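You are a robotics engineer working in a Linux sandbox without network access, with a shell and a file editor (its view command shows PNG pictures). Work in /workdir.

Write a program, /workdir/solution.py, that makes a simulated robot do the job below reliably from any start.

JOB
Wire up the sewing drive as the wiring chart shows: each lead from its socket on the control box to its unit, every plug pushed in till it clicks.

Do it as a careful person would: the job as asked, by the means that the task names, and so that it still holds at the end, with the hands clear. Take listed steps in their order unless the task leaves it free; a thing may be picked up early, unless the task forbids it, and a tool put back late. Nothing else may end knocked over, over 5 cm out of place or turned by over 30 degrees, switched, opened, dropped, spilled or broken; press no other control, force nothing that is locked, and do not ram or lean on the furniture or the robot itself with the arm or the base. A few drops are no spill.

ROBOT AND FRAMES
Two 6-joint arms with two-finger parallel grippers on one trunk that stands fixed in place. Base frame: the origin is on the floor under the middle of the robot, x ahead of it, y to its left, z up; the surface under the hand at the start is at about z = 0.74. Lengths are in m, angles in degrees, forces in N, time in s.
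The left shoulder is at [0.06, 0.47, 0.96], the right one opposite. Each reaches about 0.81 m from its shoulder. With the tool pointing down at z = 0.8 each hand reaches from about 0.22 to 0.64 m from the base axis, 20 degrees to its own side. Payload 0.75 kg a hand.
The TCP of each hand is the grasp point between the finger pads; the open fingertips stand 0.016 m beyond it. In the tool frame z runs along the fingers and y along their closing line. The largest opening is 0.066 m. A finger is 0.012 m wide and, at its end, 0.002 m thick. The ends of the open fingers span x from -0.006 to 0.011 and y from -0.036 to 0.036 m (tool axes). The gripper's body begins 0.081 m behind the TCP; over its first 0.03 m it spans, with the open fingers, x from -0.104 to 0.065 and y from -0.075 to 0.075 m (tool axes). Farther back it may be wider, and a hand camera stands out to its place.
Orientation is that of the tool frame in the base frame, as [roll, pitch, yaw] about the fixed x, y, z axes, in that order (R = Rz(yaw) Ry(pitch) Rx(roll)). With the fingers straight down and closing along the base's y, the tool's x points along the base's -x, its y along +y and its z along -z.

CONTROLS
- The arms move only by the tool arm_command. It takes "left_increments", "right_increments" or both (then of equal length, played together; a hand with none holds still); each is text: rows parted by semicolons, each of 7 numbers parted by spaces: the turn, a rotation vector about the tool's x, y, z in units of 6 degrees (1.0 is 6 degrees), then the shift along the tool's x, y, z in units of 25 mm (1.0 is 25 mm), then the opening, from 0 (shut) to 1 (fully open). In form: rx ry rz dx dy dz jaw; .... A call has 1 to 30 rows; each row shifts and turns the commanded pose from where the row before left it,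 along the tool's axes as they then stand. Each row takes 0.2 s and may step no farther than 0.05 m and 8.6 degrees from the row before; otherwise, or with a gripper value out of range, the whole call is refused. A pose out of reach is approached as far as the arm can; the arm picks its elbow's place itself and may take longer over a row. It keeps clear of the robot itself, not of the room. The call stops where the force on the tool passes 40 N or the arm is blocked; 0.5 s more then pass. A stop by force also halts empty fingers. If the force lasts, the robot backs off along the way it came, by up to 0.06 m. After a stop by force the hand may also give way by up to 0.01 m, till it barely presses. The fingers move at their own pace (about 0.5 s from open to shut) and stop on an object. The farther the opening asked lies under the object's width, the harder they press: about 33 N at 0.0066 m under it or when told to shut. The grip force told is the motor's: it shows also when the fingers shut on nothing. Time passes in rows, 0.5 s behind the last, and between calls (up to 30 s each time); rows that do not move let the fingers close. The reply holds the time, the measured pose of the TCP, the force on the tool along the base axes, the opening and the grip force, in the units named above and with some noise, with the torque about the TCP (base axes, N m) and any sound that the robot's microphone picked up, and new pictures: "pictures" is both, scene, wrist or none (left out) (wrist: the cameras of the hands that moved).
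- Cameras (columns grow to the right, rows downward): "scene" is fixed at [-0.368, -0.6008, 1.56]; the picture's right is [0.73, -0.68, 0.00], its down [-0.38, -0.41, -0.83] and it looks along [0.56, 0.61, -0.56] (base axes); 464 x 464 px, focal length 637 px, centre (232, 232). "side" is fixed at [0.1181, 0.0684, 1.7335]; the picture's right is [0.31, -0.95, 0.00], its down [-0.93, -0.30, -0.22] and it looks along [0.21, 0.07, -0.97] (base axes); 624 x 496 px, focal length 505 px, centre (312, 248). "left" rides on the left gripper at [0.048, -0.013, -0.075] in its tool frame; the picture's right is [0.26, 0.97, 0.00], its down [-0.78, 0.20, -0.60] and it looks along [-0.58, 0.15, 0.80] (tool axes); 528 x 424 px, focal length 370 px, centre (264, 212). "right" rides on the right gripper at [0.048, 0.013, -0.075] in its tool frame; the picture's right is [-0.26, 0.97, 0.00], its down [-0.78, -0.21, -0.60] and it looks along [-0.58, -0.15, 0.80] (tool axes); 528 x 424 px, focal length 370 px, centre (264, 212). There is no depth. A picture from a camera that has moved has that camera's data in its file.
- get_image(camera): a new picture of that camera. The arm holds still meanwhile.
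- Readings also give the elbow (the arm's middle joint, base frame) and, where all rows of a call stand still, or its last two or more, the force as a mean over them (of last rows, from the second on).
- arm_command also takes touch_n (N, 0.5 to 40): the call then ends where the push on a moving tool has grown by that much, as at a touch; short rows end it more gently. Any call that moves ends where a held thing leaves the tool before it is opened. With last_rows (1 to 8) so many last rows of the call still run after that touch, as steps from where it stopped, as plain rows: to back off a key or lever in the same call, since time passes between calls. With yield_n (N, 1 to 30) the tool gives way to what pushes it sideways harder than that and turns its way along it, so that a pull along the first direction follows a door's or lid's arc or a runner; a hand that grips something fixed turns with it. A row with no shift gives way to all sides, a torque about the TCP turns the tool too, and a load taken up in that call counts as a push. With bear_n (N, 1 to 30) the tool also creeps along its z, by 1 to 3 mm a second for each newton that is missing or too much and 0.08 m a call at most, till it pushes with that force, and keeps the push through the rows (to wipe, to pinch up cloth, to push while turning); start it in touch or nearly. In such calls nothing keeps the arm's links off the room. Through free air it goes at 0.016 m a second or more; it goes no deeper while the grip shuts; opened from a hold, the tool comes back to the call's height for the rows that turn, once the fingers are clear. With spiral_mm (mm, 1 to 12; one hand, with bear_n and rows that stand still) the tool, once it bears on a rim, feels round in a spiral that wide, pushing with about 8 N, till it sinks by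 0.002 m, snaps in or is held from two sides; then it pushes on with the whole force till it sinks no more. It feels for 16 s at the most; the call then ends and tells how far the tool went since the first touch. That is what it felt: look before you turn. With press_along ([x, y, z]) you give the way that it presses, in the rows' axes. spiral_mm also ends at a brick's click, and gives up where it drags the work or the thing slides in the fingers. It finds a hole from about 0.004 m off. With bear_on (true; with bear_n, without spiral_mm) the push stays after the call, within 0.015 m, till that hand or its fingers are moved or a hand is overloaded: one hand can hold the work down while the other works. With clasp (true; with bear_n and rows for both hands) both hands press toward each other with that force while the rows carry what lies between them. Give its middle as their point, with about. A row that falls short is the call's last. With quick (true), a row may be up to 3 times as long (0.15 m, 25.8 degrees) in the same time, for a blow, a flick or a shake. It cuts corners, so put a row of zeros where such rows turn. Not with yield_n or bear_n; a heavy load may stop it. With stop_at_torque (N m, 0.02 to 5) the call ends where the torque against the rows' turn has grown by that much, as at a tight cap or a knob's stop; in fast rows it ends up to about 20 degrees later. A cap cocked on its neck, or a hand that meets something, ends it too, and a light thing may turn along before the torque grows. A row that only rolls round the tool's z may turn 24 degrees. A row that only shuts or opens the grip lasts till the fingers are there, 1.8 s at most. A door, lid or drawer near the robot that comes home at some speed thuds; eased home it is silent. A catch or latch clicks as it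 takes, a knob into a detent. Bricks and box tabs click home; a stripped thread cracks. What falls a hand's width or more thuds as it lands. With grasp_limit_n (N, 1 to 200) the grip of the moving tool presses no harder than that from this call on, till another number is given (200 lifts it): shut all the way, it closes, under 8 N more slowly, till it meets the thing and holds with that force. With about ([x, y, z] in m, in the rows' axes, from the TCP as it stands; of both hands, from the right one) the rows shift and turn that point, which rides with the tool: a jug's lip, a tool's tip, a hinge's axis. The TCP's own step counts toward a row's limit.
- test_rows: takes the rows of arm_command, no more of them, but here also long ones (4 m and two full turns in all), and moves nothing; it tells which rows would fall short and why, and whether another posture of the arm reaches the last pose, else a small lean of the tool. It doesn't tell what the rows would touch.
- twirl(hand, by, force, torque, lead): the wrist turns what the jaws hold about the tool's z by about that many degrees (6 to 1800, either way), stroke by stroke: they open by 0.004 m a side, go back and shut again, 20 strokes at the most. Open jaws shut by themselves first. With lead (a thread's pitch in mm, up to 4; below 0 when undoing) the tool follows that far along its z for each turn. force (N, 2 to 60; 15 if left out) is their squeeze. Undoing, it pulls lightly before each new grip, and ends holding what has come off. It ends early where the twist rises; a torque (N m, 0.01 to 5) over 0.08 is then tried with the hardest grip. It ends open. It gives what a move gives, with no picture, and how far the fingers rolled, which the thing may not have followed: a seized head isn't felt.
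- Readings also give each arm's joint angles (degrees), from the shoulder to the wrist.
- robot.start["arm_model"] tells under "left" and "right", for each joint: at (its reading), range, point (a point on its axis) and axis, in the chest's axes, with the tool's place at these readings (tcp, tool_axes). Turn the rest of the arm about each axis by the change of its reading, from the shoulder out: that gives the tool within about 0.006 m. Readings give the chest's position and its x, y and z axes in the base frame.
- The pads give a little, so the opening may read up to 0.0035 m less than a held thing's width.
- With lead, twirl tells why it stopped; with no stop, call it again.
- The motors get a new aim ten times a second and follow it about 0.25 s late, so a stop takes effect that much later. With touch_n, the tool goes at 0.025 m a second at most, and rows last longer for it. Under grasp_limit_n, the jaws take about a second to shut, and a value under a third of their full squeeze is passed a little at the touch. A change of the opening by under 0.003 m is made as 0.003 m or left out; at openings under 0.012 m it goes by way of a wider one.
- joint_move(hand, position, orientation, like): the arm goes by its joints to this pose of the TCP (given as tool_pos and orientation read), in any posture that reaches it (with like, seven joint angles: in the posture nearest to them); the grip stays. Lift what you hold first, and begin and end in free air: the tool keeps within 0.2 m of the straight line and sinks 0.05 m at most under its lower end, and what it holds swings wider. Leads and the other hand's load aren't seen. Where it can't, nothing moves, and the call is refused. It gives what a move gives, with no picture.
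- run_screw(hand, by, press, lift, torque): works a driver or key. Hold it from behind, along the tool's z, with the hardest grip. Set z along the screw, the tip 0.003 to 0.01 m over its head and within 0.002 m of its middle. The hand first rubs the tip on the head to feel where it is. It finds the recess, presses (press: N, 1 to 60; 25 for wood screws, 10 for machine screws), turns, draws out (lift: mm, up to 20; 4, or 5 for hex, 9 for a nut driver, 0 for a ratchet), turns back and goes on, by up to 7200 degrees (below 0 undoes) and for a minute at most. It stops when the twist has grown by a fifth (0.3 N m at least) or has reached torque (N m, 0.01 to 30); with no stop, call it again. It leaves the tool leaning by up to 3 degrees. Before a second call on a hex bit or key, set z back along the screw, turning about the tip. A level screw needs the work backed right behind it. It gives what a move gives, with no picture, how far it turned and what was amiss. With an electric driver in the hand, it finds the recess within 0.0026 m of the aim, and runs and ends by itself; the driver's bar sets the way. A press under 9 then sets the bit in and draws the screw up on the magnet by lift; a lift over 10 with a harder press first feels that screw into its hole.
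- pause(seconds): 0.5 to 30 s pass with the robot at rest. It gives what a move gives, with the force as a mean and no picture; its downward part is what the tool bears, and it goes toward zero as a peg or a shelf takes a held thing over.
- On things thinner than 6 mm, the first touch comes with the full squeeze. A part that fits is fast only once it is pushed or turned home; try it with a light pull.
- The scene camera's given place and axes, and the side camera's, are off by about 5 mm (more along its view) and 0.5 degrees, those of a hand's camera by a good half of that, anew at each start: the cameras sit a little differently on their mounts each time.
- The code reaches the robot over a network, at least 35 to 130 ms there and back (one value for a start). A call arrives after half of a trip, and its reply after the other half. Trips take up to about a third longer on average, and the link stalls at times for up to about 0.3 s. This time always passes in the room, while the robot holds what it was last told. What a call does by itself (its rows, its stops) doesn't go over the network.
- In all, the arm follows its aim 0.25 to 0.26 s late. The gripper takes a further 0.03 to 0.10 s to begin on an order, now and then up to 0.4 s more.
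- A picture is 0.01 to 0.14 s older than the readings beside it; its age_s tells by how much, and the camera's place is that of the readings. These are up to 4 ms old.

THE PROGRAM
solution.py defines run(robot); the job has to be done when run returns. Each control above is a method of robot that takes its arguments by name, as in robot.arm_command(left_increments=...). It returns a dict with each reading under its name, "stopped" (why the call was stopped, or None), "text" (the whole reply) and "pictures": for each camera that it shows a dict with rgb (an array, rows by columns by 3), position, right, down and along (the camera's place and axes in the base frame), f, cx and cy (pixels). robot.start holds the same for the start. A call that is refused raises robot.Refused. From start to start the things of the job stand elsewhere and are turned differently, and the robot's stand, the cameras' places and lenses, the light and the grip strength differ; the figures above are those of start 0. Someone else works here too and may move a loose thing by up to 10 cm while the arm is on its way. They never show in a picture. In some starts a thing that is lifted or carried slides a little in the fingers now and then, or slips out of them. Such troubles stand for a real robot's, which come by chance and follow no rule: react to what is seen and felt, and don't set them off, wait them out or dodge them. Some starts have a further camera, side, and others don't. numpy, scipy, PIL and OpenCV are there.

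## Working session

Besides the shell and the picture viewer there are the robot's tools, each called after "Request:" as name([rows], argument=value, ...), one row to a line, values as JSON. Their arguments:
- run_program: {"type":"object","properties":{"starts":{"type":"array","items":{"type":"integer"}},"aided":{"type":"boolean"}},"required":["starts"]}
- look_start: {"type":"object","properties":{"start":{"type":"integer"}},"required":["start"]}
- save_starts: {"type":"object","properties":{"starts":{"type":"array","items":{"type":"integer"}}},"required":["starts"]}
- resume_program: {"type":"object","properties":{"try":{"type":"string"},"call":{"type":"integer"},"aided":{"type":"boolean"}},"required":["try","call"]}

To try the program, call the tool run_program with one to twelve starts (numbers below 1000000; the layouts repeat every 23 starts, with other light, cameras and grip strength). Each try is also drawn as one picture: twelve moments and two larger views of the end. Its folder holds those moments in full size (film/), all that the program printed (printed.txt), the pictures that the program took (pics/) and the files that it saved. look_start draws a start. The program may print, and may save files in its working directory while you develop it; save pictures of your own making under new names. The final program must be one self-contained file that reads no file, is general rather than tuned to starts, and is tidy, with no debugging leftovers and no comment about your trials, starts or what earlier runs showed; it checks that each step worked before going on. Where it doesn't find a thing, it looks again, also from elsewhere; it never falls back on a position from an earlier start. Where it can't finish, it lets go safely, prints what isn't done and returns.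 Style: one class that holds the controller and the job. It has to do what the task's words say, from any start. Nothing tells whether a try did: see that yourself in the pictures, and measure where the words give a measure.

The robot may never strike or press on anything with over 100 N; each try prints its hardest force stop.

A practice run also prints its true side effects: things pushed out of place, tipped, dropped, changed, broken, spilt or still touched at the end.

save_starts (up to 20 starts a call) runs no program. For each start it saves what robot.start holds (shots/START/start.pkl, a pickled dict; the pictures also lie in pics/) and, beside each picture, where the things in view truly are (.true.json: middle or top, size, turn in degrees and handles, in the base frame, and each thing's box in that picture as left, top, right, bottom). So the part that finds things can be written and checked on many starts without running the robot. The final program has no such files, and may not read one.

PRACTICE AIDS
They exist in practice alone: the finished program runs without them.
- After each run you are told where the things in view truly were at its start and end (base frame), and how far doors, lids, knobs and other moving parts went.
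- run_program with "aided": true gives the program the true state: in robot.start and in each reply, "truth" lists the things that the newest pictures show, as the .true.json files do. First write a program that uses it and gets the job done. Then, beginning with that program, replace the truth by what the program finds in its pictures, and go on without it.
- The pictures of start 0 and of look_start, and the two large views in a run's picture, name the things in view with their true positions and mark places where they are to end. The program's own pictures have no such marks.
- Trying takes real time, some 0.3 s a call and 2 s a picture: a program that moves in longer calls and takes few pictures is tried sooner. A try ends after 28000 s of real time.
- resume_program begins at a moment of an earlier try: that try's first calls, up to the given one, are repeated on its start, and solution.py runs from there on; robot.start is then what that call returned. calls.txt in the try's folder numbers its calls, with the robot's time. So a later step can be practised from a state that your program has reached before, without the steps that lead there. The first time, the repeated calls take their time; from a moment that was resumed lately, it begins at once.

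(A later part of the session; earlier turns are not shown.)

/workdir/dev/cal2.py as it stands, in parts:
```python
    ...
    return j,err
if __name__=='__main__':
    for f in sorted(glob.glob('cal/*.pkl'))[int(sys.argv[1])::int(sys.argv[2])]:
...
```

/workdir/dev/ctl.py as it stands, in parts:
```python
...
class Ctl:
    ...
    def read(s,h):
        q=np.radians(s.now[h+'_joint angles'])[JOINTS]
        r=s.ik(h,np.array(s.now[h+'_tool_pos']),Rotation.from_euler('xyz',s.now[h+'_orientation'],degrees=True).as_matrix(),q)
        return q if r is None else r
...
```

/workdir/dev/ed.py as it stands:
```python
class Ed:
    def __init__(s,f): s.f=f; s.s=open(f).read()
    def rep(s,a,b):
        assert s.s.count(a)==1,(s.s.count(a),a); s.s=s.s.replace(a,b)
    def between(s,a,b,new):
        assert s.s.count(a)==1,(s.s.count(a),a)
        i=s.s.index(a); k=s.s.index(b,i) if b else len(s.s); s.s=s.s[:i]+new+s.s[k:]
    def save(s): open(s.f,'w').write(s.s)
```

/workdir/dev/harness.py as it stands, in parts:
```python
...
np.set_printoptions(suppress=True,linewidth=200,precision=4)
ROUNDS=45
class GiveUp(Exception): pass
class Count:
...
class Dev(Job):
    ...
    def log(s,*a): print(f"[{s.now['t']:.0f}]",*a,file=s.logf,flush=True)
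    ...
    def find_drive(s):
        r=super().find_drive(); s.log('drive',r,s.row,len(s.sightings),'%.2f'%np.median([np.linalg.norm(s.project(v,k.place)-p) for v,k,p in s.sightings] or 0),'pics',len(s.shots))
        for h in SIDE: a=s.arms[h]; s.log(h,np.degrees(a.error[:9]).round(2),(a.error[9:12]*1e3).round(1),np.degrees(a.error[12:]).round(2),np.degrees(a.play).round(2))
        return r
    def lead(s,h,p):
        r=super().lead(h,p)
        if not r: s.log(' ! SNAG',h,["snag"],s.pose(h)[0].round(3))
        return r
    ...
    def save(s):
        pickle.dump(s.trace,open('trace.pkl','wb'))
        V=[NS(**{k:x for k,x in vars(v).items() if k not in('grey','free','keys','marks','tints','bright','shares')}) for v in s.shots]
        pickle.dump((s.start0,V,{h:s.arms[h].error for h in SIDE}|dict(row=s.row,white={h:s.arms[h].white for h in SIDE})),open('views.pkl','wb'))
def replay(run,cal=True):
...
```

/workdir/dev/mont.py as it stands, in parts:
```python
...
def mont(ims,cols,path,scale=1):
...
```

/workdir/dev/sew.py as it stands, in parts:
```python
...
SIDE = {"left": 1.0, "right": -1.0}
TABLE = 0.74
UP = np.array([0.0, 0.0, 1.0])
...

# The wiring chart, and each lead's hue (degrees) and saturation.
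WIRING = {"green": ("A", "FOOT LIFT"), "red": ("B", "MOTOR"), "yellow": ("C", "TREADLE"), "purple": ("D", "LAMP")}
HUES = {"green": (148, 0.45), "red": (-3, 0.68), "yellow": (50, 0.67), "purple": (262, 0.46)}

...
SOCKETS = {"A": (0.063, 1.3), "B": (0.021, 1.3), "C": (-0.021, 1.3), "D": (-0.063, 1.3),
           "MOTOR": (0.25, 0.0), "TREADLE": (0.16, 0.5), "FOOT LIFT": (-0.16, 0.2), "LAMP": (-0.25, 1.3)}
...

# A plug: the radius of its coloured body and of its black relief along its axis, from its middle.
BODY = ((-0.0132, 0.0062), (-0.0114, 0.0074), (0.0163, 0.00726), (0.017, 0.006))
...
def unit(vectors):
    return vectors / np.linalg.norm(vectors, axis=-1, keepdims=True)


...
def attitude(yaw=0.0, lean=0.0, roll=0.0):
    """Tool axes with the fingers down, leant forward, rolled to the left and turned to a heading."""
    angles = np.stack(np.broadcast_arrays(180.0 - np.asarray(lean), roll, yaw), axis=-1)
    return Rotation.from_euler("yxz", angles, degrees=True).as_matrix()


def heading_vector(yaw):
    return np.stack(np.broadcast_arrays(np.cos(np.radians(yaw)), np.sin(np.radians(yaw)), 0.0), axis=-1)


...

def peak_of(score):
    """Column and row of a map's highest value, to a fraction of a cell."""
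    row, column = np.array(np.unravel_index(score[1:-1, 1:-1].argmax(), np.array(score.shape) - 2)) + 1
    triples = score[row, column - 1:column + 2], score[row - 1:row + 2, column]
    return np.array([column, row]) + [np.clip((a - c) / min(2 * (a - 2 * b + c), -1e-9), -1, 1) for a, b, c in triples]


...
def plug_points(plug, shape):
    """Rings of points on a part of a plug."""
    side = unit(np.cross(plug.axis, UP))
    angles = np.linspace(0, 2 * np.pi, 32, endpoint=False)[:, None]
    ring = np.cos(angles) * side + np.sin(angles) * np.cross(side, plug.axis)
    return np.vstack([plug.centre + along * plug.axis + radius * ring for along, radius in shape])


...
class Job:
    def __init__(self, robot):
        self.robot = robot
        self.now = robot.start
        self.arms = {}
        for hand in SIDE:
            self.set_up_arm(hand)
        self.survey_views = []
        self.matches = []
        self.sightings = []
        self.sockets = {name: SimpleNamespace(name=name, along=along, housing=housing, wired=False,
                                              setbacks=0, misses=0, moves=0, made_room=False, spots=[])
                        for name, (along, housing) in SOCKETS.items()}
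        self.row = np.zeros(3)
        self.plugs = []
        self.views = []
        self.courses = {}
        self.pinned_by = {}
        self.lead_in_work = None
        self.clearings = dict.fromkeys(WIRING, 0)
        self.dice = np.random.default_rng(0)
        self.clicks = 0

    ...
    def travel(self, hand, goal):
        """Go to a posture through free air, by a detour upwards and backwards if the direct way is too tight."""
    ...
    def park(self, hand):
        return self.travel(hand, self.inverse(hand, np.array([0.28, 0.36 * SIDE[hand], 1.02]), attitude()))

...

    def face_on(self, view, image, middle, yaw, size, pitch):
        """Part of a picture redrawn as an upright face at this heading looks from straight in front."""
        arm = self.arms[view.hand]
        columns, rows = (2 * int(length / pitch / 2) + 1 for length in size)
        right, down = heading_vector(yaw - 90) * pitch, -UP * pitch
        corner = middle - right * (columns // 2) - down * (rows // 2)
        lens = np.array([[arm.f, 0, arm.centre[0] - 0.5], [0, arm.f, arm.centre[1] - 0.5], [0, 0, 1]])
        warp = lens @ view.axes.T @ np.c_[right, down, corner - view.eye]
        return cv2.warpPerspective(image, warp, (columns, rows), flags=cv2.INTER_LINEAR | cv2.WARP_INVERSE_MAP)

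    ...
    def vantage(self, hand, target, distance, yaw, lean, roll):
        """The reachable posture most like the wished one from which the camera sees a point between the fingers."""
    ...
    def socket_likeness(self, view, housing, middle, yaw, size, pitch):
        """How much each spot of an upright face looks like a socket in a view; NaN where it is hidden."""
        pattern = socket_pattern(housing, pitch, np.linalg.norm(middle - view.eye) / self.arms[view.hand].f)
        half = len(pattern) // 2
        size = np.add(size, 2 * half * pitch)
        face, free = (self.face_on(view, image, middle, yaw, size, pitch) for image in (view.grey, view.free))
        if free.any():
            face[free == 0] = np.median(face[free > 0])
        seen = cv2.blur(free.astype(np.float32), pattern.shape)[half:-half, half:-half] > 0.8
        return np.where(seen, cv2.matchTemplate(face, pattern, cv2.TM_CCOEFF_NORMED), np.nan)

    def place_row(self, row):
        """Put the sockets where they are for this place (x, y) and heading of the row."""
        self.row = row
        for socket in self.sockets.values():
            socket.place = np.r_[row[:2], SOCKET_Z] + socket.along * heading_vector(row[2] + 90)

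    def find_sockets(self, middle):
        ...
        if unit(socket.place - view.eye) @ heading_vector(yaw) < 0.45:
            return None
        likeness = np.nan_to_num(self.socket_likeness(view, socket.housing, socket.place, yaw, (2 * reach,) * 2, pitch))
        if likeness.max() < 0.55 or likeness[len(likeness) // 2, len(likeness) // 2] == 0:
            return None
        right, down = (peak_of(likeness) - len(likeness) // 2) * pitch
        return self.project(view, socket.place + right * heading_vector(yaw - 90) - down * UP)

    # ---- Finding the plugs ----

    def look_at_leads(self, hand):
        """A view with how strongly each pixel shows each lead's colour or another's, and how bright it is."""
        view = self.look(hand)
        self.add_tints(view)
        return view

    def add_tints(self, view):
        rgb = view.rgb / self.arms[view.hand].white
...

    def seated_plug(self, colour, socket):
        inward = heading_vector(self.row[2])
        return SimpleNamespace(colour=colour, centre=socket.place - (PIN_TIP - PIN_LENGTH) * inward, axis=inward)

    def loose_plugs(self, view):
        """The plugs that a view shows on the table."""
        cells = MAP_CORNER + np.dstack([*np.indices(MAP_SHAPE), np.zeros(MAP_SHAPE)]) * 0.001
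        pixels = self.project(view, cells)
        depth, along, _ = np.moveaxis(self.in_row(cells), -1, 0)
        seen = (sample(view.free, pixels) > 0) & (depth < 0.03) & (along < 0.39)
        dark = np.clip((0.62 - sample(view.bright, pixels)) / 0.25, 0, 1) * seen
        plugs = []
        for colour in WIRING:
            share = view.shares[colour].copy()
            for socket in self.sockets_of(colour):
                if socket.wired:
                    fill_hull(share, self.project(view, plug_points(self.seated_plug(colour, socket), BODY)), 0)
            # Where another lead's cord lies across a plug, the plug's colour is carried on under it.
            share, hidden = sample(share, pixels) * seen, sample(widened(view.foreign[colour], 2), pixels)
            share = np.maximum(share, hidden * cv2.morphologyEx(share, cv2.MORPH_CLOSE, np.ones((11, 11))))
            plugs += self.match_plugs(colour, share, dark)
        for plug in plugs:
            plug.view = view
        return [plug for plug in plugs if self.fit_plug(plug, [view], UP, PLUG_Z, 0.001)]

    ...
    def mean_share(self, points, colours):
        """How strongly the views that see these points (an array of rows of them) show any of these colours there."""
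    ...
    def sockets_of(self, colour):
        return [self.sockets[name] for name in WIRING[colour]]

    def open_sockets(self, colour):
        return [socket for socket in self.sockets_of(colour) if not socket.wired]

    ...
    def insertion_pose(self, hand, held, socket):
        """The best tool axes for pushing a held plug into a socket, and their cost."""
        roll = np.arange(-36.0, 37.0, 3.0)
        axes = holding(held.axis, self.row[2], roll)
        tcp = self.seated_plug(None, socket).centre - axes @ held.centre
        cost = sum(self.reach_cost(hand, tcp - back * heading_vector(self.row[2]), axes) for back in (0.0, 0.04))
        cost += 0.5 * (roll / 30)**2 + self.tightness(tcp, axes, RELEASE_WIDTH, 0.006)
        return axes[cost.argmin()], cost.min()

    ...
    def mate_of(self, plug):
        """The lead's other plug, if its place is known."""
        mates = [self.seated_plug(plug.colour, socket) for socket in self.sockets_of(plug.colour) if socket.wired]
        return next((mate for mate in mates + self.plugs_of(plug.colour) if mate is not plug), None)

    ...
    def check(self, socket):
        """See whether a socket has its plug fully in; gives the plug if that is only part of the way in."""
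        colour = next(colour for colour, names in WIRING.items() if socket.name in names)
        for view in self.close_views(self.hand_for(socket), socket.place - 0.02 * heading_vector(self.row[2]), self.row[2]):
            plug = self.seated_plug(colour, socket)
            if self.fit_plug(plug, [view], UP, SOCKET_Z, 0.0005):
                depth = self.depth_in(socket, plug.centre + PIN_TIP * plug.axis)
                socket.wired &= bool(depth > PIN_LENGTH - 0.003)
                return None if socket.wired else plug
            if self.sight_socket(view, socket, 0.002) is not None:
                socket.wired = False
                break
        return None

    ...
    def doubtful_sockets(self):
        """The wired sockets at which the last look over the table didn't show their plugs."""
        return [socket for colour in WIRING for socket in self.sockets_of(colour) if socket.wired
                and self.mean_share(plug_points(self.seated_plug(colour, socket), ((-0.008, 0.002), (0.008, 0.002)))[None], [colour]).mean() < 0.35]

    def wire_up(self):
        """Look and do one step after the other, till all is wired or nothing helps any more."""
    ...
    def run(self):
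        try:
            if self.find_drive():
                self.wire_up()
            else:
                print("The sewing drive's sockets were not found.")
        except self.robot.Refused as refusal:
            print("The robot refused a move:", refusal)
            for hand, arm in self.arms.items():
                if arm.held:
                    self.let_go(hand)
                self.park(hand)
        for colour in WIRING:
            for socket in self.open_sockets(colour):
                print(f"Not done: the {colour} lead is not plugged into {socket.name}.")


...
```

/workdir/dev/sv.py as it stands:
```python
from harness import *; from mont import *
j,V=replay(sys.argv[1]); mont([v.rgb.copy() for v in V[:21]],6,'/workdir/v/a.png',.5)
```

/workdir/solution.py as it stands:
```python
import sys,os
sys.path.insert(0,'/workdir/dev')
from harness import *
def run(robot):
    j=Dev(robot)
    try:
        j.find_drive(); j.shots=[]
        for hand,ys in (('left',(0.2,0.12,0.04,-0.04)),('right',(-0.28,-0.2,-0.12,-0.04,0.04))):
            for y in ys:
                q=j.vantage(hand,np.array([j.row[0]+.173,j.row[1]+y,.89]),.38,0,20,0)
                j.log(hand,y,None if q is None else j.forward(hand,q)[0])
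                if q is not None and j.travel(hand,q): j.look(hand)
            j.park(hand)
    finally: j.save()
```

Request:
run_program(starts=[5,26,45,1])

```text
start 5: the program ran to its end; ended at 110 s after 77 calls; force stops 0; side effects: none; picture: runs/035_start5/film.png
truly, at the start (base frame, m): red lead middle [0.338, -0.029, 0.743]; red plug middle [0.437, 0.036, 0.747], turned -81.0 degrees; red plug middle [0.452, -0.062, 0.747], turned -81.0 degrees; yellow lead middle [0.34, 0.192, 0.743]; yellow plug middle [0.453, 0.231, 0.747], turned -96.0 degrees; yellow plug middle [0.443, 0.131, 0.747], turned -96.0 degrees; green lead middle [0.249, -0.194, 0.743]; green plug middle [0.369, -0.19, 0.747], turned -113.0 degrees; green plug middle [0.33, -0.282, 0.747], turned -113.0 degrees; purple lead middle [0.266, -0.065, 0.744]; purple plug middle [0.376, -0.018, 0.747], turned -90.0 degrees; purple plug middle [0.373, -0.116, 0.747], turned -91.0 degrees; wiring chart middle [0.673, -0.106, 0.873], turned -91.0 degrees; guide roller middle [0.254, 0.387, 0.747], turned -90.0 degrees; keeper nut middle [0.404, 0.377, 0.749], turned -90.0 degrees
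truly, at the end (base frame, m): red lead middle [0.338, -0.029, 0.743]; red plug middle [0.437, 0.036, 0.747], turned -81.0 degrees; red plug middle [0.452, -0.062, 0.747], turned -81.0 degrees; yellow lead middle [0.34, 0.192, 0.743]; yellow plug middle [0.453, 0.231, 0.747], turned -96.0 degrees; yellow plug middle [0.443, 0.131, 0.747], turned -96.0 degrees; green lead middle [0.249, -0.194, 0.743]; green plug middle [0.369, -0.19, 0.747], turned -113.0 degrees; green plug middle [0.33, -0.282, 0.747], turned -113.0 degrees; purple lead middle [0.266, -0.065, 0.744]; purple plug middle [0.376, -0.018, 0.747], turned -90.0 degrees; purple plug middle [0.373, -0.116, 0.747], turned -91.0 degrees; guide roller middle [0.254, 0.387, 0.747], turned -90.0 degrees; guide roller middle [0.254, 0.445, 0.747], turned -90.0 degrees; keeper nut middle [0.404, 0.377, 0.749], turned -90.0 degrees; keeper nut middle [0.404, 0.433, 0.749], turned -90.0 degrees

start 26: the program ran to its end; ended at 109 s after 77 calls; force stops 0; side effects: none; picture: runs/035_start26/film.png
truly, at the start (base frame, m): red lead middle [0.272, 0.054, 0.743]; red plug middle [0.376, 0.11, 0.747], turned -86.0 degrees; red plug middle [0.383, 0.011, 0.747], turned -86.0 degrees; yellow lead middle [0.264, 0.309, 0.743]; yellow plug middle [0.381, 0.286, 0.747], turned -126.0 degrees; yellow plug middle [0.322, 0.205, 0.747], turned -126.0 degrees; green lead middle [0.265, -0.141, 0.744]; green plug middle [0.365, -0.077, 0.747], turned -83.0 degrees; green plug middle [0.379, -0.176, 0.747], turned -82.0 degrees; purple lead middle [0.269, -0.08, 0.743]; purple plug middle [0.381, -0.041, 0.747], turned -96.0 degrees; purple plug middle [0.372, -0.14, 0.747], turned -96.0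 degrees; keeper nut middle [0.354, 0.377, 0.749], turned -90.0 degrees; wiring chart middle [0.622, -0.003, 0.873], turned -91.0 degrees; guide roller middle [0.204, 0.387, 0.747], turned -90.0 degrees; keeper plate middle [0.275, 0.413, 0.744], turned -90.0 degrees
truly, at the end (base frame, m): red lead middle [0.272, 0.054, 0.743]; red plug middle [0.376, 0.11, 0.747], turned -86.0 degrees; red plug middle [0.383, 0.011, 0.747], turned -86.0 degrees; yellow lead middle [0.264, 0.309, 0.743]; yellow plug middle [0.381, 0.286, 0.747], turned -126.0 degrees; yellow plug middle [0.322, 0.205, 0.747], turned -126.0 degrees; green lead middle [0.265, -0.141, 0.744]; green plug middle [0.365, -0.077, 0.747], turned -83.0 degrees; green plug middle [0.379, -0.176, 0.747], turned -82.0 degrees; purple lead middle [0.269, -0.08, 0.743]; purple plug middle [0.381, -0.041, 0.747], turned -96.0 degrees; purple plug middle [0.372, -0.14, 0.747], turned -96.0 degrees; keeper nut middle [0.354, 0.377, 0.749], turned -90.0 degrees; keeper plate middle [0.275, 0.413, 0.744], turned -90.0 degrees; guide roller middle [0.204, 0.387, 0.747], turned -90.0 degrees; green stop pin middle [0.359, 0.503, 0.78], turned -90.0 degrees

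start 45: the program ran to its end; ended at 112 s after 77 calls; force stops 0; side effects: none; picture: runs/035_start45/film.png
truly, at the start (base frame, m): red lead middle [0.365, 0.153, 0.743]; red plug middle [0.469, 0.207, 0.747], turned -87.0 degrees; red plug middle [0.477, 0.107, 0.747], turned -87.0 degrees; yellow lead middle [0.344, 0.312, 0.743]; yellow plug middle [0.419, 0.405, 0.747], turned -63.0 degrees; yellow plug middle [0.463, 0.316, 0.747], turned -63.0 degrees; green lead middle [0.292, 0.032, 0.745]; green plug middle [0.412, 0.022, 0.748], turned -117.0 degrees; green plug middle [0.36, -0.066, 0.747], turned -122.0 degrees; purple lead middle [0.389, 0.09, 0.744]; purple plug middle [0.489, 0.153, 0.747], turned -81.0 degrees; purple plug middle [0.503, 0.063, 0.747], turned -79.0 degrees; wiring chart middle [0.722, 0.059, 0.873], turned -92.0 degrees
truly, at the end (base frame, m): red lead middle [0.365, 0.153, 0.743]; red plug middle [0.469, 0.207, 0.747], turned -87.0 degrees; red plug middle [0.477, 0.107, 0.747], turned -87.0 degrees; yellow lead middle [0.344, 0.312, 0.743]; yellow plug middle [0.419, 0.405, 0.747], turned -63.0 degrees; yellow plug middle [0.463, 0.316, 0.747], turned -63.0 degrees; green lead middle [0.292, 0.032, 0.745]; green plug middle [0.412, 0.022, 0.748], turned -117.0 degrees; green plug middle [0.36, -0.066, 0.747], turned -122.0 degrees; purple lead middle [0.389, 0.09, 0.744]; purple plug middle [0.489, 0.153, 0.747], turned -81.0 degrees; purple plug middle [0.503, 0.063, 0.747], turned -79.0 degrees; guide roller middle [0.304, 0.487, 0.747], turned -90.0 degrees; keeper plate middle [0.375, 0.513, 0.744], turned -90.0 degrees; guide roller middle [0.304, 0.545, 0.747], turned -90.0 degrees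; keeper nut middle [0.454, 0.477, 0.749], turned -90.0 degrees

start 1: the program ran to its end; ended at 109 s after 77 calls; force stops 0; side effects: none; picture: runs/035_start1/film.png
truly, at the start (base frame, m): red lead middle [0.33, -0.071, 0.743]; red plug middle [0.417, 0.009, 0.747], turned -71.0 degrees; red plug middle [0.447, -0.082, 0.747], turned -69.0 degrees; yellow lead middle [0.293, 0.195, 0.743]; yellow plug middle [0.365, 0.291, 0.747], turned -62.0 degrees; yellow plug middle [0.412, 0.202, 0.747], turned -62.0 degrees; green lead middle [0.342, -0.294, 0.743]; green plug middle [0.415, -0.2, 0.747], turned -63.0 degrees; green plug middle [0.461, -0.289, 0.747], turned -63.0 degrees; purple lead middle [0.305, -0.161, 0.747]; purple plug middle [0.393, -0.088, 0.747], turned 144.0 degrees; purple plug middle [0.388, -0.158, 0.748], turned 75.0 degrees; keeper nut middle [0.404, 0.377, 0.749], turned -90.0 degrees; guide roller middle [0.254, 0.387, 0.747], turned -90.0 degrees; keeper plate middle [0.325, 0.413, 0.744], turned -90.0 degrees; keeper nut middle [0.404, 0.433, 0.749], turned -90.0 degrees
truly, at the end (base frame, m): red lead middle [0.33, -0.071, 0.743]; red plug middle [0.417, 0.009, 0.747], turned -71.0 degrees; red plug middle [0.447, -0.082, 0.747], turned -69.0 degrees; yellow lead middle [0.293, 0.195, 0.743]; yellow plug middle [0.365, 0.291, 0.747], turned -62.0 degrees; yellow plug middle [0.412, 0.202, 0.747], turned -62.0 degrees; green lead middle [0.342, -0.294, 0.743]; green plug middle [0.415, -0.2, 0.747], turned -63.0 degrees; green plug middle [0.461, -0.289, 0.747], turned -63.0 degrees; purple lead middle [0.305, -0.161, 0.747]; purple plug middle [0.393, -0.088, 0.747], turned 144.0 degrees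; purple plug middle [0.388, -0.158, 0.748], turned 75.0 degrees; guide roller middle [0.254, 0.387, 0.747], turned -90.0 degrees; guide roller middle [0.254, 0.445, 0.747], turned -90.0 degrees; keeper plate middle [0.325, 0.413, 0.744], turned -90.0 degrees; black lock pin middle [0.365, 0.503, 0.771], turned -90.0 degrees
```

```bash
cd /workdir/dev; cp sew.py ../solution.py; cat > ch1.py <<'EOF'
from harness import *; from mont import *
def rect(j,v,img,lean=34,depth=.173,z=.873,size=(.7,.3),pitch=.001):
    arm=j.arms[v.hand]; cols,rows=int(size[0]/pitch),int(size[1]/pitch); yaw=j.row[2]
    mid=np.r_[j.row[:2],z]+depth*heading_vector(yaw)
    right,down=heading_vector(yaw-90)*pitch,-(UP*np.cos(np.radians(lean))+heading_vector(yaw)*np.sin(np.radians(lean)))*pitch
    corner=mid-right*(cols//2)-down*(rows//2)
    lens=np.array([[arm.f,0,arm.centre[0]-.5],[0,arm.f,arm.centre[1]-.5],[0,0,1]])
    return cv2.warpPerspective(img,lens@v.axes.T@np.c_[right,down,corner-v.eye],(cols,rows),flags=cv2.INTER_LINEAR|cv2.WARP_INVERSE_MAP)
if __name__=='__main__':
    j,V=replay(sys.argv[1]); mont([rect(j,v,v.rgb*v.free[...,None]) for v in V],3,'/workdir/v/a.png',.74)
EOF
python3 ch1.py 035_start26; tail -9 ../runs/035_start26/log.txt
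```

```text
[70] left 0.2 [0.378  0.159  1.0542]
[92] left 0.12 [0.378  0.079  1.0542]
[93] left 0.04 [0.374  0.0422 1.0542]
[94] left -0.04 [ 0.3791 -0.009   1.0594]
[99] right -0.28 [ 0.3839 -0.2317  1.0472]
[100] right -0.2 [ 0.3839 -0.1517  1.0472]
[102] right -0.12 [ 0.3839 -0.0717  1.0472]
[103] right -0.04 [ 0.3839 -0.0197  1.0526]
[104] right 0.04 [0.3846 0.0185 1.0526]
```

View /workdir/v/a.png

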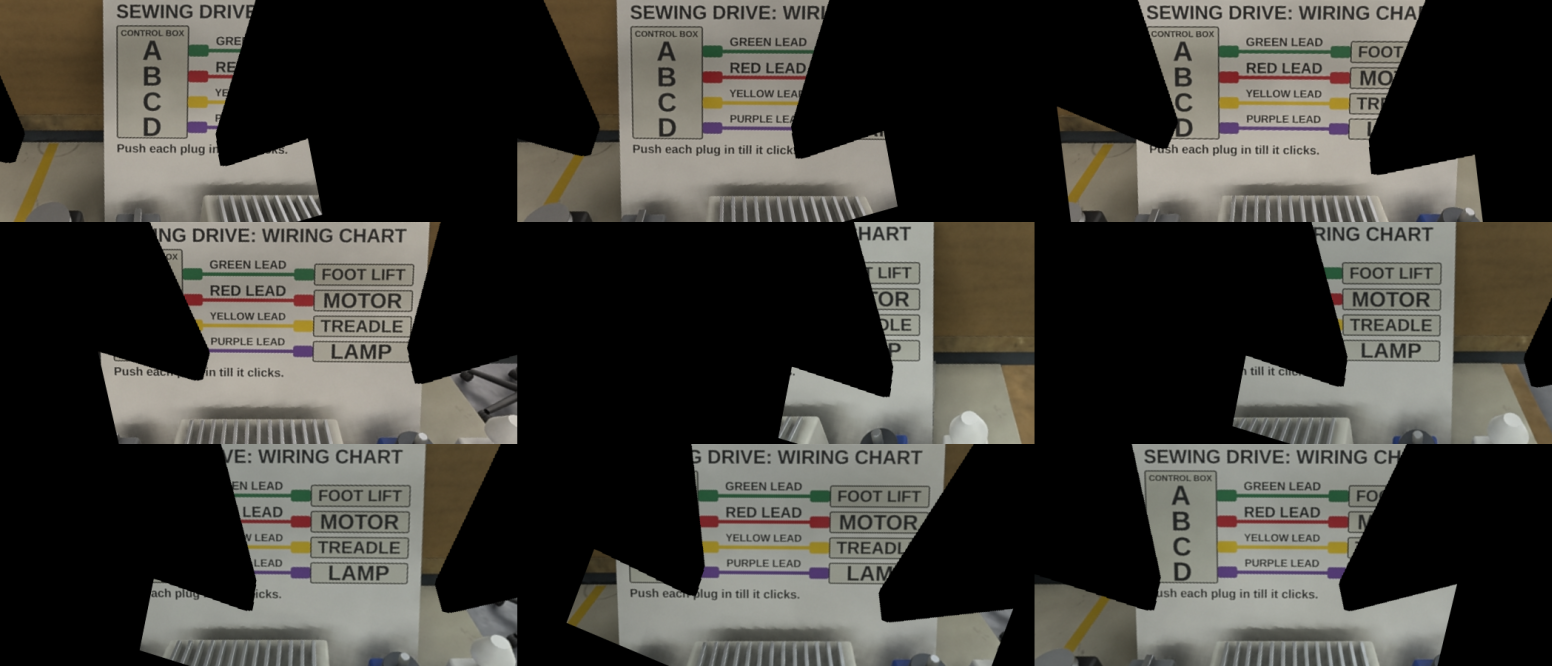

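```bash
cd /workdir/dev; cat > ch2.py <<'EOF'
from ch1 import *
print(cv2.__version__)
def lettering(text,height,stretch,font,thick,blur):
    ink=cv2.putText(np.zeros((140,900),np.uint8),text,(20,110),font,3.0,255,thick)
    x,y,w,h=cv2.boundingRect(ink)
    ink=cv2.resize(ink[y:y+h,x:x+w],(round(w*height/h*stretch),height),interpolation=cv2.INTER_AREA)
    return cv2.GaussianBlur(255-np.pad(ink,((3,3),(6,6))),(0,0),blur).astype(np.float32)
j,V=replay('035_start26'); NAMES=list(SOCKETS)
truth={n:c for c,ns in WIRING.items() for n in ns}
D=[]
for v in V:
    j.add_tints(v); g=rect(j,v,v.grey); f=rect(j,v,v.free); g[f==0]=np.median(g[f>0])
    D.append((g,{c:maximum_filter(cv2.blur(rect(j,v,v.shares[c]*v.free),(21,9)),(5,201))>.6 for c in HUES}))
for font,thick,blur in [(0,12,1.5),(2,10,1.5),(0,14,1.5),(0,12,2.2)]:
    print(font,thick,blur)
    for n in NAMES:
        best={c:(0,) for c in HUES}
        for h in ((22,24,26) if len(n)==1 else (14,16,18)):
            for s in np.arange(.85,1.3,.03):
                T=lettering(n,h,s,font,thick,blur)
                for g,B in (D[1],D[3]):
                    M=cv2.matchTemplate(cv2.GaussianBlur(g,(0,0),blur*.7),T,cv2.TM_CCOEFF_NORMED); a,b=T.shape[0]//2,T.shape[1]//2
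                    for c in HUES: best[c]=max(best[c],(round(float(M[B[c][a:a+M.shape[0],b:b+M.shape[1]]].max(initial=0)),2),h,round(float(s),2)))
        print('  ',n,best[truth[n]],[best[c][0] for c in HUES if c!=truth[n]])
EOF
time python3 ch2.py
```

```text
4.12.0
0 12 1.5
   A (0.94, 26, 1.21) [0.61, 0.62, 0.79]
   B (0.97, 26, 1.18) [0.67, 0.72, 0.82]
   C (0.97, 26, 1.21) [0.53, 0.75, 0.8]
   D (0.96, 26, 1.18) [0.58, 0.83, 0.8]
   MOTOR (0.52, 18, 0.97) [0.61, 0.53, 0.5]
   TREADLE (0.91, 18, 1.21) [0.68, 0.49, 0.48]
   FOOT LIFT (0.82, 16, 1.15) [0.52, 0.5, 0.4]
   LAMP (0.71, 14, 0.85) [0.72, 0.7, 0.66]
2 10 1.5
   A (0.93, 26, 1.3) [0.64, 0.63, 0.79]
   B (0.94, 26, 1.3) [0.66, 0.71, 0.8]
   C (0.96, 26, 1.27) [0.54, 0.74, 0.79]
   D (0.94, 26, 1.3) [0.6, 0.83, 0.79]
   MOTOR (0.54, 18, 1.3) [0.62, 0.57, 0.5]
   TREADLE (0.91, 16, 1.3) [0.55, 0.49, 0.44]
   FOOT LIFT (0.78, 16, 1.09) [0.53, 0.52, 0.4]
   LAMP (0.69, 14, 0.85) [0.69, 0.68, 0.65]
0 14 1.5
   A (0.93, 26, 1.21) [0.63, 0.63, 0.77]
   B (0.95, 26, 1.27) [0.67, 0.72, 0.81]
   C (0.95, 26, 1.27) [0.56, 0.74, 0.8]
   D (0.94, 26, 1.27) [0.61, 0.82, 0.79]
   MOTOR (0.54, 18, 1.0) [0.62, 0.54, 0.53]
   TREADLE (0.91, 18, 1.24) [0.67, 0.49, 0.49]
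   FOOT LIFT (0.82, 16, 1.18) [0.53, 0.49, 0.43]
   LAMP (0.71, 16, 0.85) [0.73, 0.71, 0.66]
0 12 2.2
   A (0.94, 26, 1.3) [0.68, 0.69, 0.82]
   B (0.95, 26, 1.3) [0.73, 0.71, 0.82]
   C (0.96, 26, 1.21) [0.56, 0.75, 0.81]
   D (0.96, 26, 1.18) [0.61, 0.83, 0.8]
   MOTOR (0.57, 18, 1.0) [0.66, 0.56, 0.56]
   TREADLE (0.9, 18, 1.21) [0.71, 0.54, 0.54]
   FOOT LIFT (0.84, 16, 1.15) [0.6, 0.51, 0.5]
   LAMP (0.77, 16, 0.85) [0.78, 0.77, 0.73]
real	0m10.747s
user	0m10.962s
sys	0m0.349s
```

```bash
cd /workdir/dev; sed -i 's/for font,thick,blur in .*/for font,thick,blur in [(0,12,1.5),(0,12,1.0),(0,11,0.7)]:/; s/for h in ((22,24,26).*/for h in range(15,30):/; s/np.arange(.85,1.3,.03)/(1.12,1.16,1.2,1.24,1.28)/' ch2.py; time python3 ch2.py
```

```text
4.12.0
0 12 1.5
   A (0.96, 28, 1.12) [0.62, 0.68, 0.77]
   B (0.97, 26, 1.16) [0.68, 0.73, 0.82]
   C (0.97, 26, 1.2) [0.65, 0.75, 0.8]
   D (0.96, 27, 1.12) [0.69, 0.83, 0.8]
   MOTOR (0.89, 21, 1.24) [0.62, 0.54, 0.47]
   TREADLE (0.91, 17, 1.28) [0.55, 0.44, 0.41]
   FOOT LIFT (0.81, 16, 1.16) [0.42, 0.44, 0.36]
   LAMP (0.83, 21, 1.28) [0.62, 0.6, 0.57]
0 12 1.0
   A (0.95, 29, 1.16) [0.57, 0.66, 0.76]
   B (0.97, 26, 1.16) [0.64, 0.73, 0.81]
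   C (0.97, 26, 1.16) [0.67, 0.74, 0.79]
   D (0.95, 26, 1.16) [0.71, 0.82, 0.79]
   MOTOR (0.89, 21, 1.24) [0.58, 0.53, 0.43]
   TREADLE (0.91, 17, 1.28) [0.52, 0.41, 0.36]
   FOOT LIFT (0.77, 16, 1.16) [0.38, 0.44, 0.33]
   LAMP (0.81, 21, 1.28) [0.55, 0.53, 0.51]
0 11 0.7
   A (0.95, 28, 1.12) [0.55, 0.64, 0.74]
   B (0.96, 26, 1.16) [0.62, 0.72, 0.81]
   C (0.97, 26, 1.16) [0.69, 0.75, 0.77]
   D (0.94, 25, 1.24) [0.72, 0.81, 0.78]
   MOTOR (0.88, 21, 1.24) [0.55, 0.52, 0.4]
   TREADLE (0.9, 17, 1.28) [0.49, 0.39, 0.34]
   FOOT LIFT (0.74, 16, 1.16) [0.36, 0.42, 0.32]
   LAMP (0.79, 21, 1.28) [0.51, 0.49, 0.48]
real	0m14.032s
user	0m14.208s
sys	0m0.442s
```

```bash
cd /workdir/dev; cat > e2.py <<'EOF'
from ed import Ed
e=Ed('sew.py')
e.rep('''# The wiring chart, and each lead's hue (degrees) and saturation.
WIRING = {"green": ("A", "FOOT LIFT"), "red": ("B", "MOTOR"), "yellow": ("C", "TREADLE"), "purple": ("D", "LAMP")}
HUES =''','''# Each lead's hue (degrees) and saturation.
HUES =''')
e.rep('''# A plug: the radius''','''# The wiring chart: how far behind the faces and how high the middle of its rows is, and how far it leans back.
CHART_DEPTH, CHART_Z, CHART_LEAN = 0.187, TABLE + 0.154, 34.0

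# A plug: the radius''')
e.rep('''def peak_of(score):''','''def lettering(text, height):
    """Dark, bold capitals of this height in pixels, with a white margin."""
    ink = cv2.putText(np.zeros((140, 900), np.uint8), text, (20, 110), cv2.FONT_HERSHEY_SIMPLEX, 3.0, 255, 12)
    left, top, columns, rows = cv2.boundingRect(ink)
    size = round(1.2 * height * columns / rows), round(height)
    ink = cv2.resize(ink[top:top + rows, left:left + columns], size, interpolation=cv2.INTER_AREA)
    return cv2.GaussianBlur(255 - np.pad(ink, ((3, 3), (6, 6))).astype(np.float32), (0, 0), 1.5)


def likeness_to(pattern, face, free):
    """How much each spot of a picture looks like a pattern; NaN where it is hidden."""
    if free.any():
        face = np.where(free > 0, face, np.median(face[free > 0]))
    face = np.pad(face, [(size // 2, (size - 1) // 2) for size in pattern.shape], mode="edge")
    seen = cv2.blur(free.astype(np.float32), pattern.shape[::-1]) > 0.8
    return np.where(seen, cv2.matchTemplate(face, pattern, cv2.TM_CCOEFF_NORMED), np.nan)


def peak_of(score):''')
e.rep('''        face, free = (self.face_on(view, image, middle, yaw, size, pitch) for image in (view.grey, view.free))
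        if free.any():
            face[free == 0] = np.median(face[free > 0])
        seen = cv2.blur(free.astype(np.float32), pattern.shape)[half:-half, half:-half] > 0.8
        return np.where(seen, cv2.matchTemplate(face, pattern, cv2.TM_CCOEFF_NORMED), np.nan)
''','''        face, free = (self.face_on(view, image, middle, yaw, size, pitch) for image in (view.grey, view.free))
        return likeness_to(pattern, face, free)[half:-half, half:-half]
''')
e.rep('''    def face_on(self, view, image, middle, yaw, size, pitch):
        """Part of a picture redrawn as an upright face at this heading looks from straight in front."""''','''    def face_on(self, view, image, middle, yaw, size, pitch, lean=0.0):
        """Part of a picture redrawn as a face at this heading, upright or leaning back, looks from straight in front."""''')
e.rep('''        right, down = heading_vector(yaw - 90) * pitch, -UP * pitch
''','''        right, down = heading_vector(yaw - 90) * pitch, attitude(yaw, -lean)[:, 2] * pitch
''')
e.rep('''    # ---- Finding the plugs ----
''','''    # ---- Reading the chart ----

    def chart_scores(self, view, middle):
        """How well each socket's name matches the lettering that a view shows beside each lead's colour on the chart."""
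        face, free, *shares = (self.face_on(view, image, middle, self.row[2], (0.8, 0.22), 0.001, CHART_LEAN)
                               for image in (view.grey, view.free, *view.shares.values()))
        face = cv2.GaussianBlur(face, (0, 0), 1.0)
        beside = [maximum_filter(cv2.blur(share * free, (21, 9)), (5, 201)) > 0.6 for share in shares]
        scores = []
        for name in SOCKETS:
            likeness = np.fmax.reduce([likeness_to(lettering(name, height), face, free) for height in np.geomspace(14, 28, 18)])
            scores.append([np.nanmax(likeness[spots], initial=0.0) for spots in beside])
        return np.array(scores)

    def take_wiring(self, scores):
        """Note the wiring if these scores clearly give each lead one socket on the control box and one unit."""
        leads, (second, best) = scores.argmax(axis=1), np.sort(scores, axis=1)[:, -2:].T
        if best.min() < 0.68 or (best - second).min() < 0.06 or any(len(set(ends)) < len(HUES) for ends in leads.reshape(2, -1)):
            return False
        for socket, lead in zip(self.sockets.values(), leads):
            socket.colour = list(HUES)[lead]
        return True

    def read_chart(self):
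        """Look along the chart with both hands, and from other places till it is clear which lead goes where."""
        middle = np.r_[self.row[:2], CHART_Z] + CHART_DEPTH * heading_vector(self.row[2])
        # Place along the row towards the hand's own side, distance and lean of each view.
        first = ((0.0, 0.38, 20), (0.1, 0.38, 20), (0.2, 0.38, 20))
        scores = 0.0
        for stations in (first, *self.dice.uniform((-0.05, 0.3, 10), (0.3, 0.42, 35), (4, 3, 3))):
            for hand, side in SIDE.items():
                for along, distance, lean in stations:
                    joints = self.vantage(hand, middle + [0, side * along, 0], distance, 0, lean, 0)
                    if joints is not None and self.travel(hand, joints):
                        scores = np.maximum(scores, self.chart_scores(self.look_at_leads(hand), middle))
                self.park(hand)
            if self.take_wiring(scores):
                return True
        return False

    # ---- Finding the plugs ----
''')
e.rep('''        scores = 0.0
        for stations''','''        scores = np.zeros((len(SOCKETS), len(HUES)))
        for stations''')
e.rep('along=along, housing=housing, wired=False,','along=along, housing=housing, colour=None, wired=False,')
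e.rep('''        return [self.sockets[name] for name in WIRING[colour]]''','''        return [socket for socket in self.sockets.values() if socket.colour == colour]''')
e.rep('''    def seated_plug(self, colour, socket):
        inward = heading_vector(self.row[2])
        return SimpleNamespace(colour=colour,''','''    def seated_plug(self, socket):
        inward = heading_vector(self.row[2])
        return SimpleNamespace(colour=socket.colour,''')
e.rep('''        colour = next(colour for colour, names in WIRING.items() if socket.name in names)
''','')
e.s=e.s.replace('seated_plug(colour, socket)','seated_plug(socket)').replace('seated_plug(None, socket)','seated_plug(socket)').replace('seated_plug(plug.colour, socket)','seated_plug(socket)')
e.rep('''        return [socket for colour in WIRING for socket in self.sockets_of(colour) if socket.wired
                and self.mean_share(plug_points(self.seated_plug(socket), ((-0.008, 0.002), (0.008, 0.002)))[None], [colour]).mean() < 0.35]''',
'''        core = (-0.008, 0.002), (0.008, 0.002)
        return [socket for socket in self.sockets.values() if socket.wired
                and self.mean_share(plug_points(self.seated_plug(socket), core)[None], [socket.colour]).mean() < 0.35]''')
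e.rep('''            if self.find_drive():
                self.wire_up()
            else:
                print("The sewing drive's sockets were not found.")''','''            if not self.find_drive():
                print("The sewing drive's sockets were not found.")
            elif not self.read_chart():
                print("The wiring chart could not be read.")
            else:
                self.wire_up()''')
e.rep('''        for colour in WIRING:
            for socket in self.open_sockets(colour):
                print(f"Not done: the {colour} lead is not plugged into {socket.name}.")''','''        for socket in self.sockets.values():
            if not socket.wired:
                print(f"Not done: socket {socket.name} is without its {socket.colour or 'own'} lead.")''')
e.s=e.s.replace('WIRING','HUES')
e.save()
h=Ed('harness.py')
h.rep("ROUNDS=45","ROUNDS=45\nWIRING = {'green': ('A', 'FOOT LIFT'), 'red': ('B', 'MOTOR'), 'yellow': ('C', 'TREADLE'), 'purple': ('D', 'LAMP')}")
h.rep("    if cal:\n","    for c,ns in WIRING.items():\n        for n in ns: j.sockets[n].colour=c\n    if cal:\n")
h.rep("    def lead(s,h,p):","""    def take_wiring(s,sc):
        r=super().take_wiring(sc); b=np.sort(sc,1); s.log('chart',r,r and all(k.name in WIRING[k.colour] for k in s.sockets.values()),b[:,-1].round(2),(b[:,-1]-b[:,-2]).round(2)); return r
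    def lead(s,h,p):""")
h.save()
EOF
python3 e2.py; grep -n "seated_plug" sew.py | cut -c1-150
cat > ch3.py <<'EOF'
from harness import *; import itertools,time
print(attitude(10,-34)[:,2], -(UP*np.cos(np.radians(34))+heading_vector(10)*np.sin(np.radians(34))), attitude(30,0)[:,2])
for name in sys.argv[1:]:
    j,V=replay(name); mid=np.r_[j.row[:2],CHART_Z]+CHART_DEPTH*heading_vector(j.row[2]); S=[]; t=time.time()
    for v in V: j.add_tints(v); S.append(j.chart_scores(v,mid))
    t=(time.time()-t)/len(V); j.take_wiring(np.max(S,0)); n=[0,0,0]
    for k in range(1,len(S)+1):
        for c in itertools.combinations(S,k):
            r=Job.take_wiring(j,np.max(c,0)); n[0 if not r else 1 if all(k.name in WIRING[k.colour] for k in j.sockets.values()) else 2]+=1
    print(name,'unclear/right/WRONG',n,'cpu/view %.1f'%t)
EOF
python3 ch3.py 035_start26 035_start5 035_start45 035_start1
```

```text
817:    def seated_plug(self, socket):
833:                    fill_hull(share, self.project(view, plug_points(self.seated_plug(socket), BODY)), 0)
1055:        tcp = self.seated_plug(socket).centre - axes @ held.centre
1180:        mates = [self.seated_plug(socket) for socket in self.sockets_of(plug.colour) if socket.wired]
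1548:            plug = self.seated_plug(socket)
1631:                and self.mean_share(plug_points(self.seated_plug(socket), core)[None], [socket.colour]).mean() < 0.35]
[-0.5507 -0.0971 -0.829 ] [-0.5507 -0.0971 -0.829 ] [ 0.  0. -1.]
[0] chart True True [0.95 0.96 0.97 0.97 0.83 0.9  0.82 0.79] [0.19 0.14 0.17 0.13 0.22 0.33 0.37 0.19]
035_start26 unclear/right/WRONG [151, 360, 0] cpu/view 0.6
[0] chart True True [0.95 0.97 0.97 0.97 0.86 0.91 0.82 0.8 ] [0.19 0.15 0.17 0.14 0.26 0.36 0.39 0.2 ]
035_start5 unclear/right/WRONG [151, 360, 0] cpu/view 0.6
[0] chart True True [0.94 0.97 0.97 0.95 0.81 0.89 0.8  0.75] [0.18 0.17 0.18 0.12 0.21 0.34 0.37 0.16]
035_start45 unclear/right/WRONG [175, 336, 0] cpu/view 0.6
[0] chart True True [0.95 0.97 0.97 0.97 0.88 0.89 0.8  0.81] [0.1  0.14 0.16 0.14 0.27 0.35 0.37 0.19]
035_start1 unclear/right/WRONG [175, 336, 0] cpu/view 0.6
```

```bash
cd /workdir/dev; cat > ch4.py <<'EOF'
from harness import *; from mont import *
rng=np.random.default_rng(1); j,V=replay('035_start26'); mid=np.r_[j.row[:2],CHART_Z]+CHART_DEPTH*heading_vector(j.row[2]); V=[V[k] for k in(1,3,6)]
for v in V: j.add_tints(v)
plain=j.face_on; U=['FOOT LIFT','MOTOR','TREADLE','LAMP']; C=['green','red','yellow','purple']; ims=[]
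for t in range(6):
    pw,pc=rng.permutation(4),rng.permutation(4)
    def shuffled(*a):
        f=plain(*a); g=f.copy(); r=lambda k:slice(41+35*k,76+35*k)
        for k in range(4): g[r(k),475:]=f[r(pw[k]),475:]; g[r(k),297:475]=f[r(pc[k]),297:475]
        return g
    j.face_on=shuffled; ok=Job.take_wiring(j,np.max([j.chart_scores(v,mid) for v in V],0))
    want={n:C[pc[k]] for k in range(4) for n in('ABCD'[k],U[pw[k]])}; print(ok,want=={n:s.colour for n,s in j.sockets.items()},pw,pc)
    if t<2: ims+=[shuffled(v,v.rgb,mid,j.row[2],(.8,.22),.001,CHART_LEAN) for v in V[:2]]
mont(ims,2,'/workdir/v/a.png',.7)
EOF
python3 ch4.py; awk 'length>120' sew.py | wc -l; awk 'length>130' sew.py | wc -l; wc -l sew.py
```

```text
True True [0 1 2 3] [3 0 2 1]
True True [3 0 1 2] [2 3 1 0]
True True [1 0 2 3] [1 0 3 2]
True True [3 0 1 2] [1 3 2 0]
True True [1 0 3 2] [3 2 0 1]
True True [3 2 1 0] [2 0 3 1]
60
16
1668 sew.py
```

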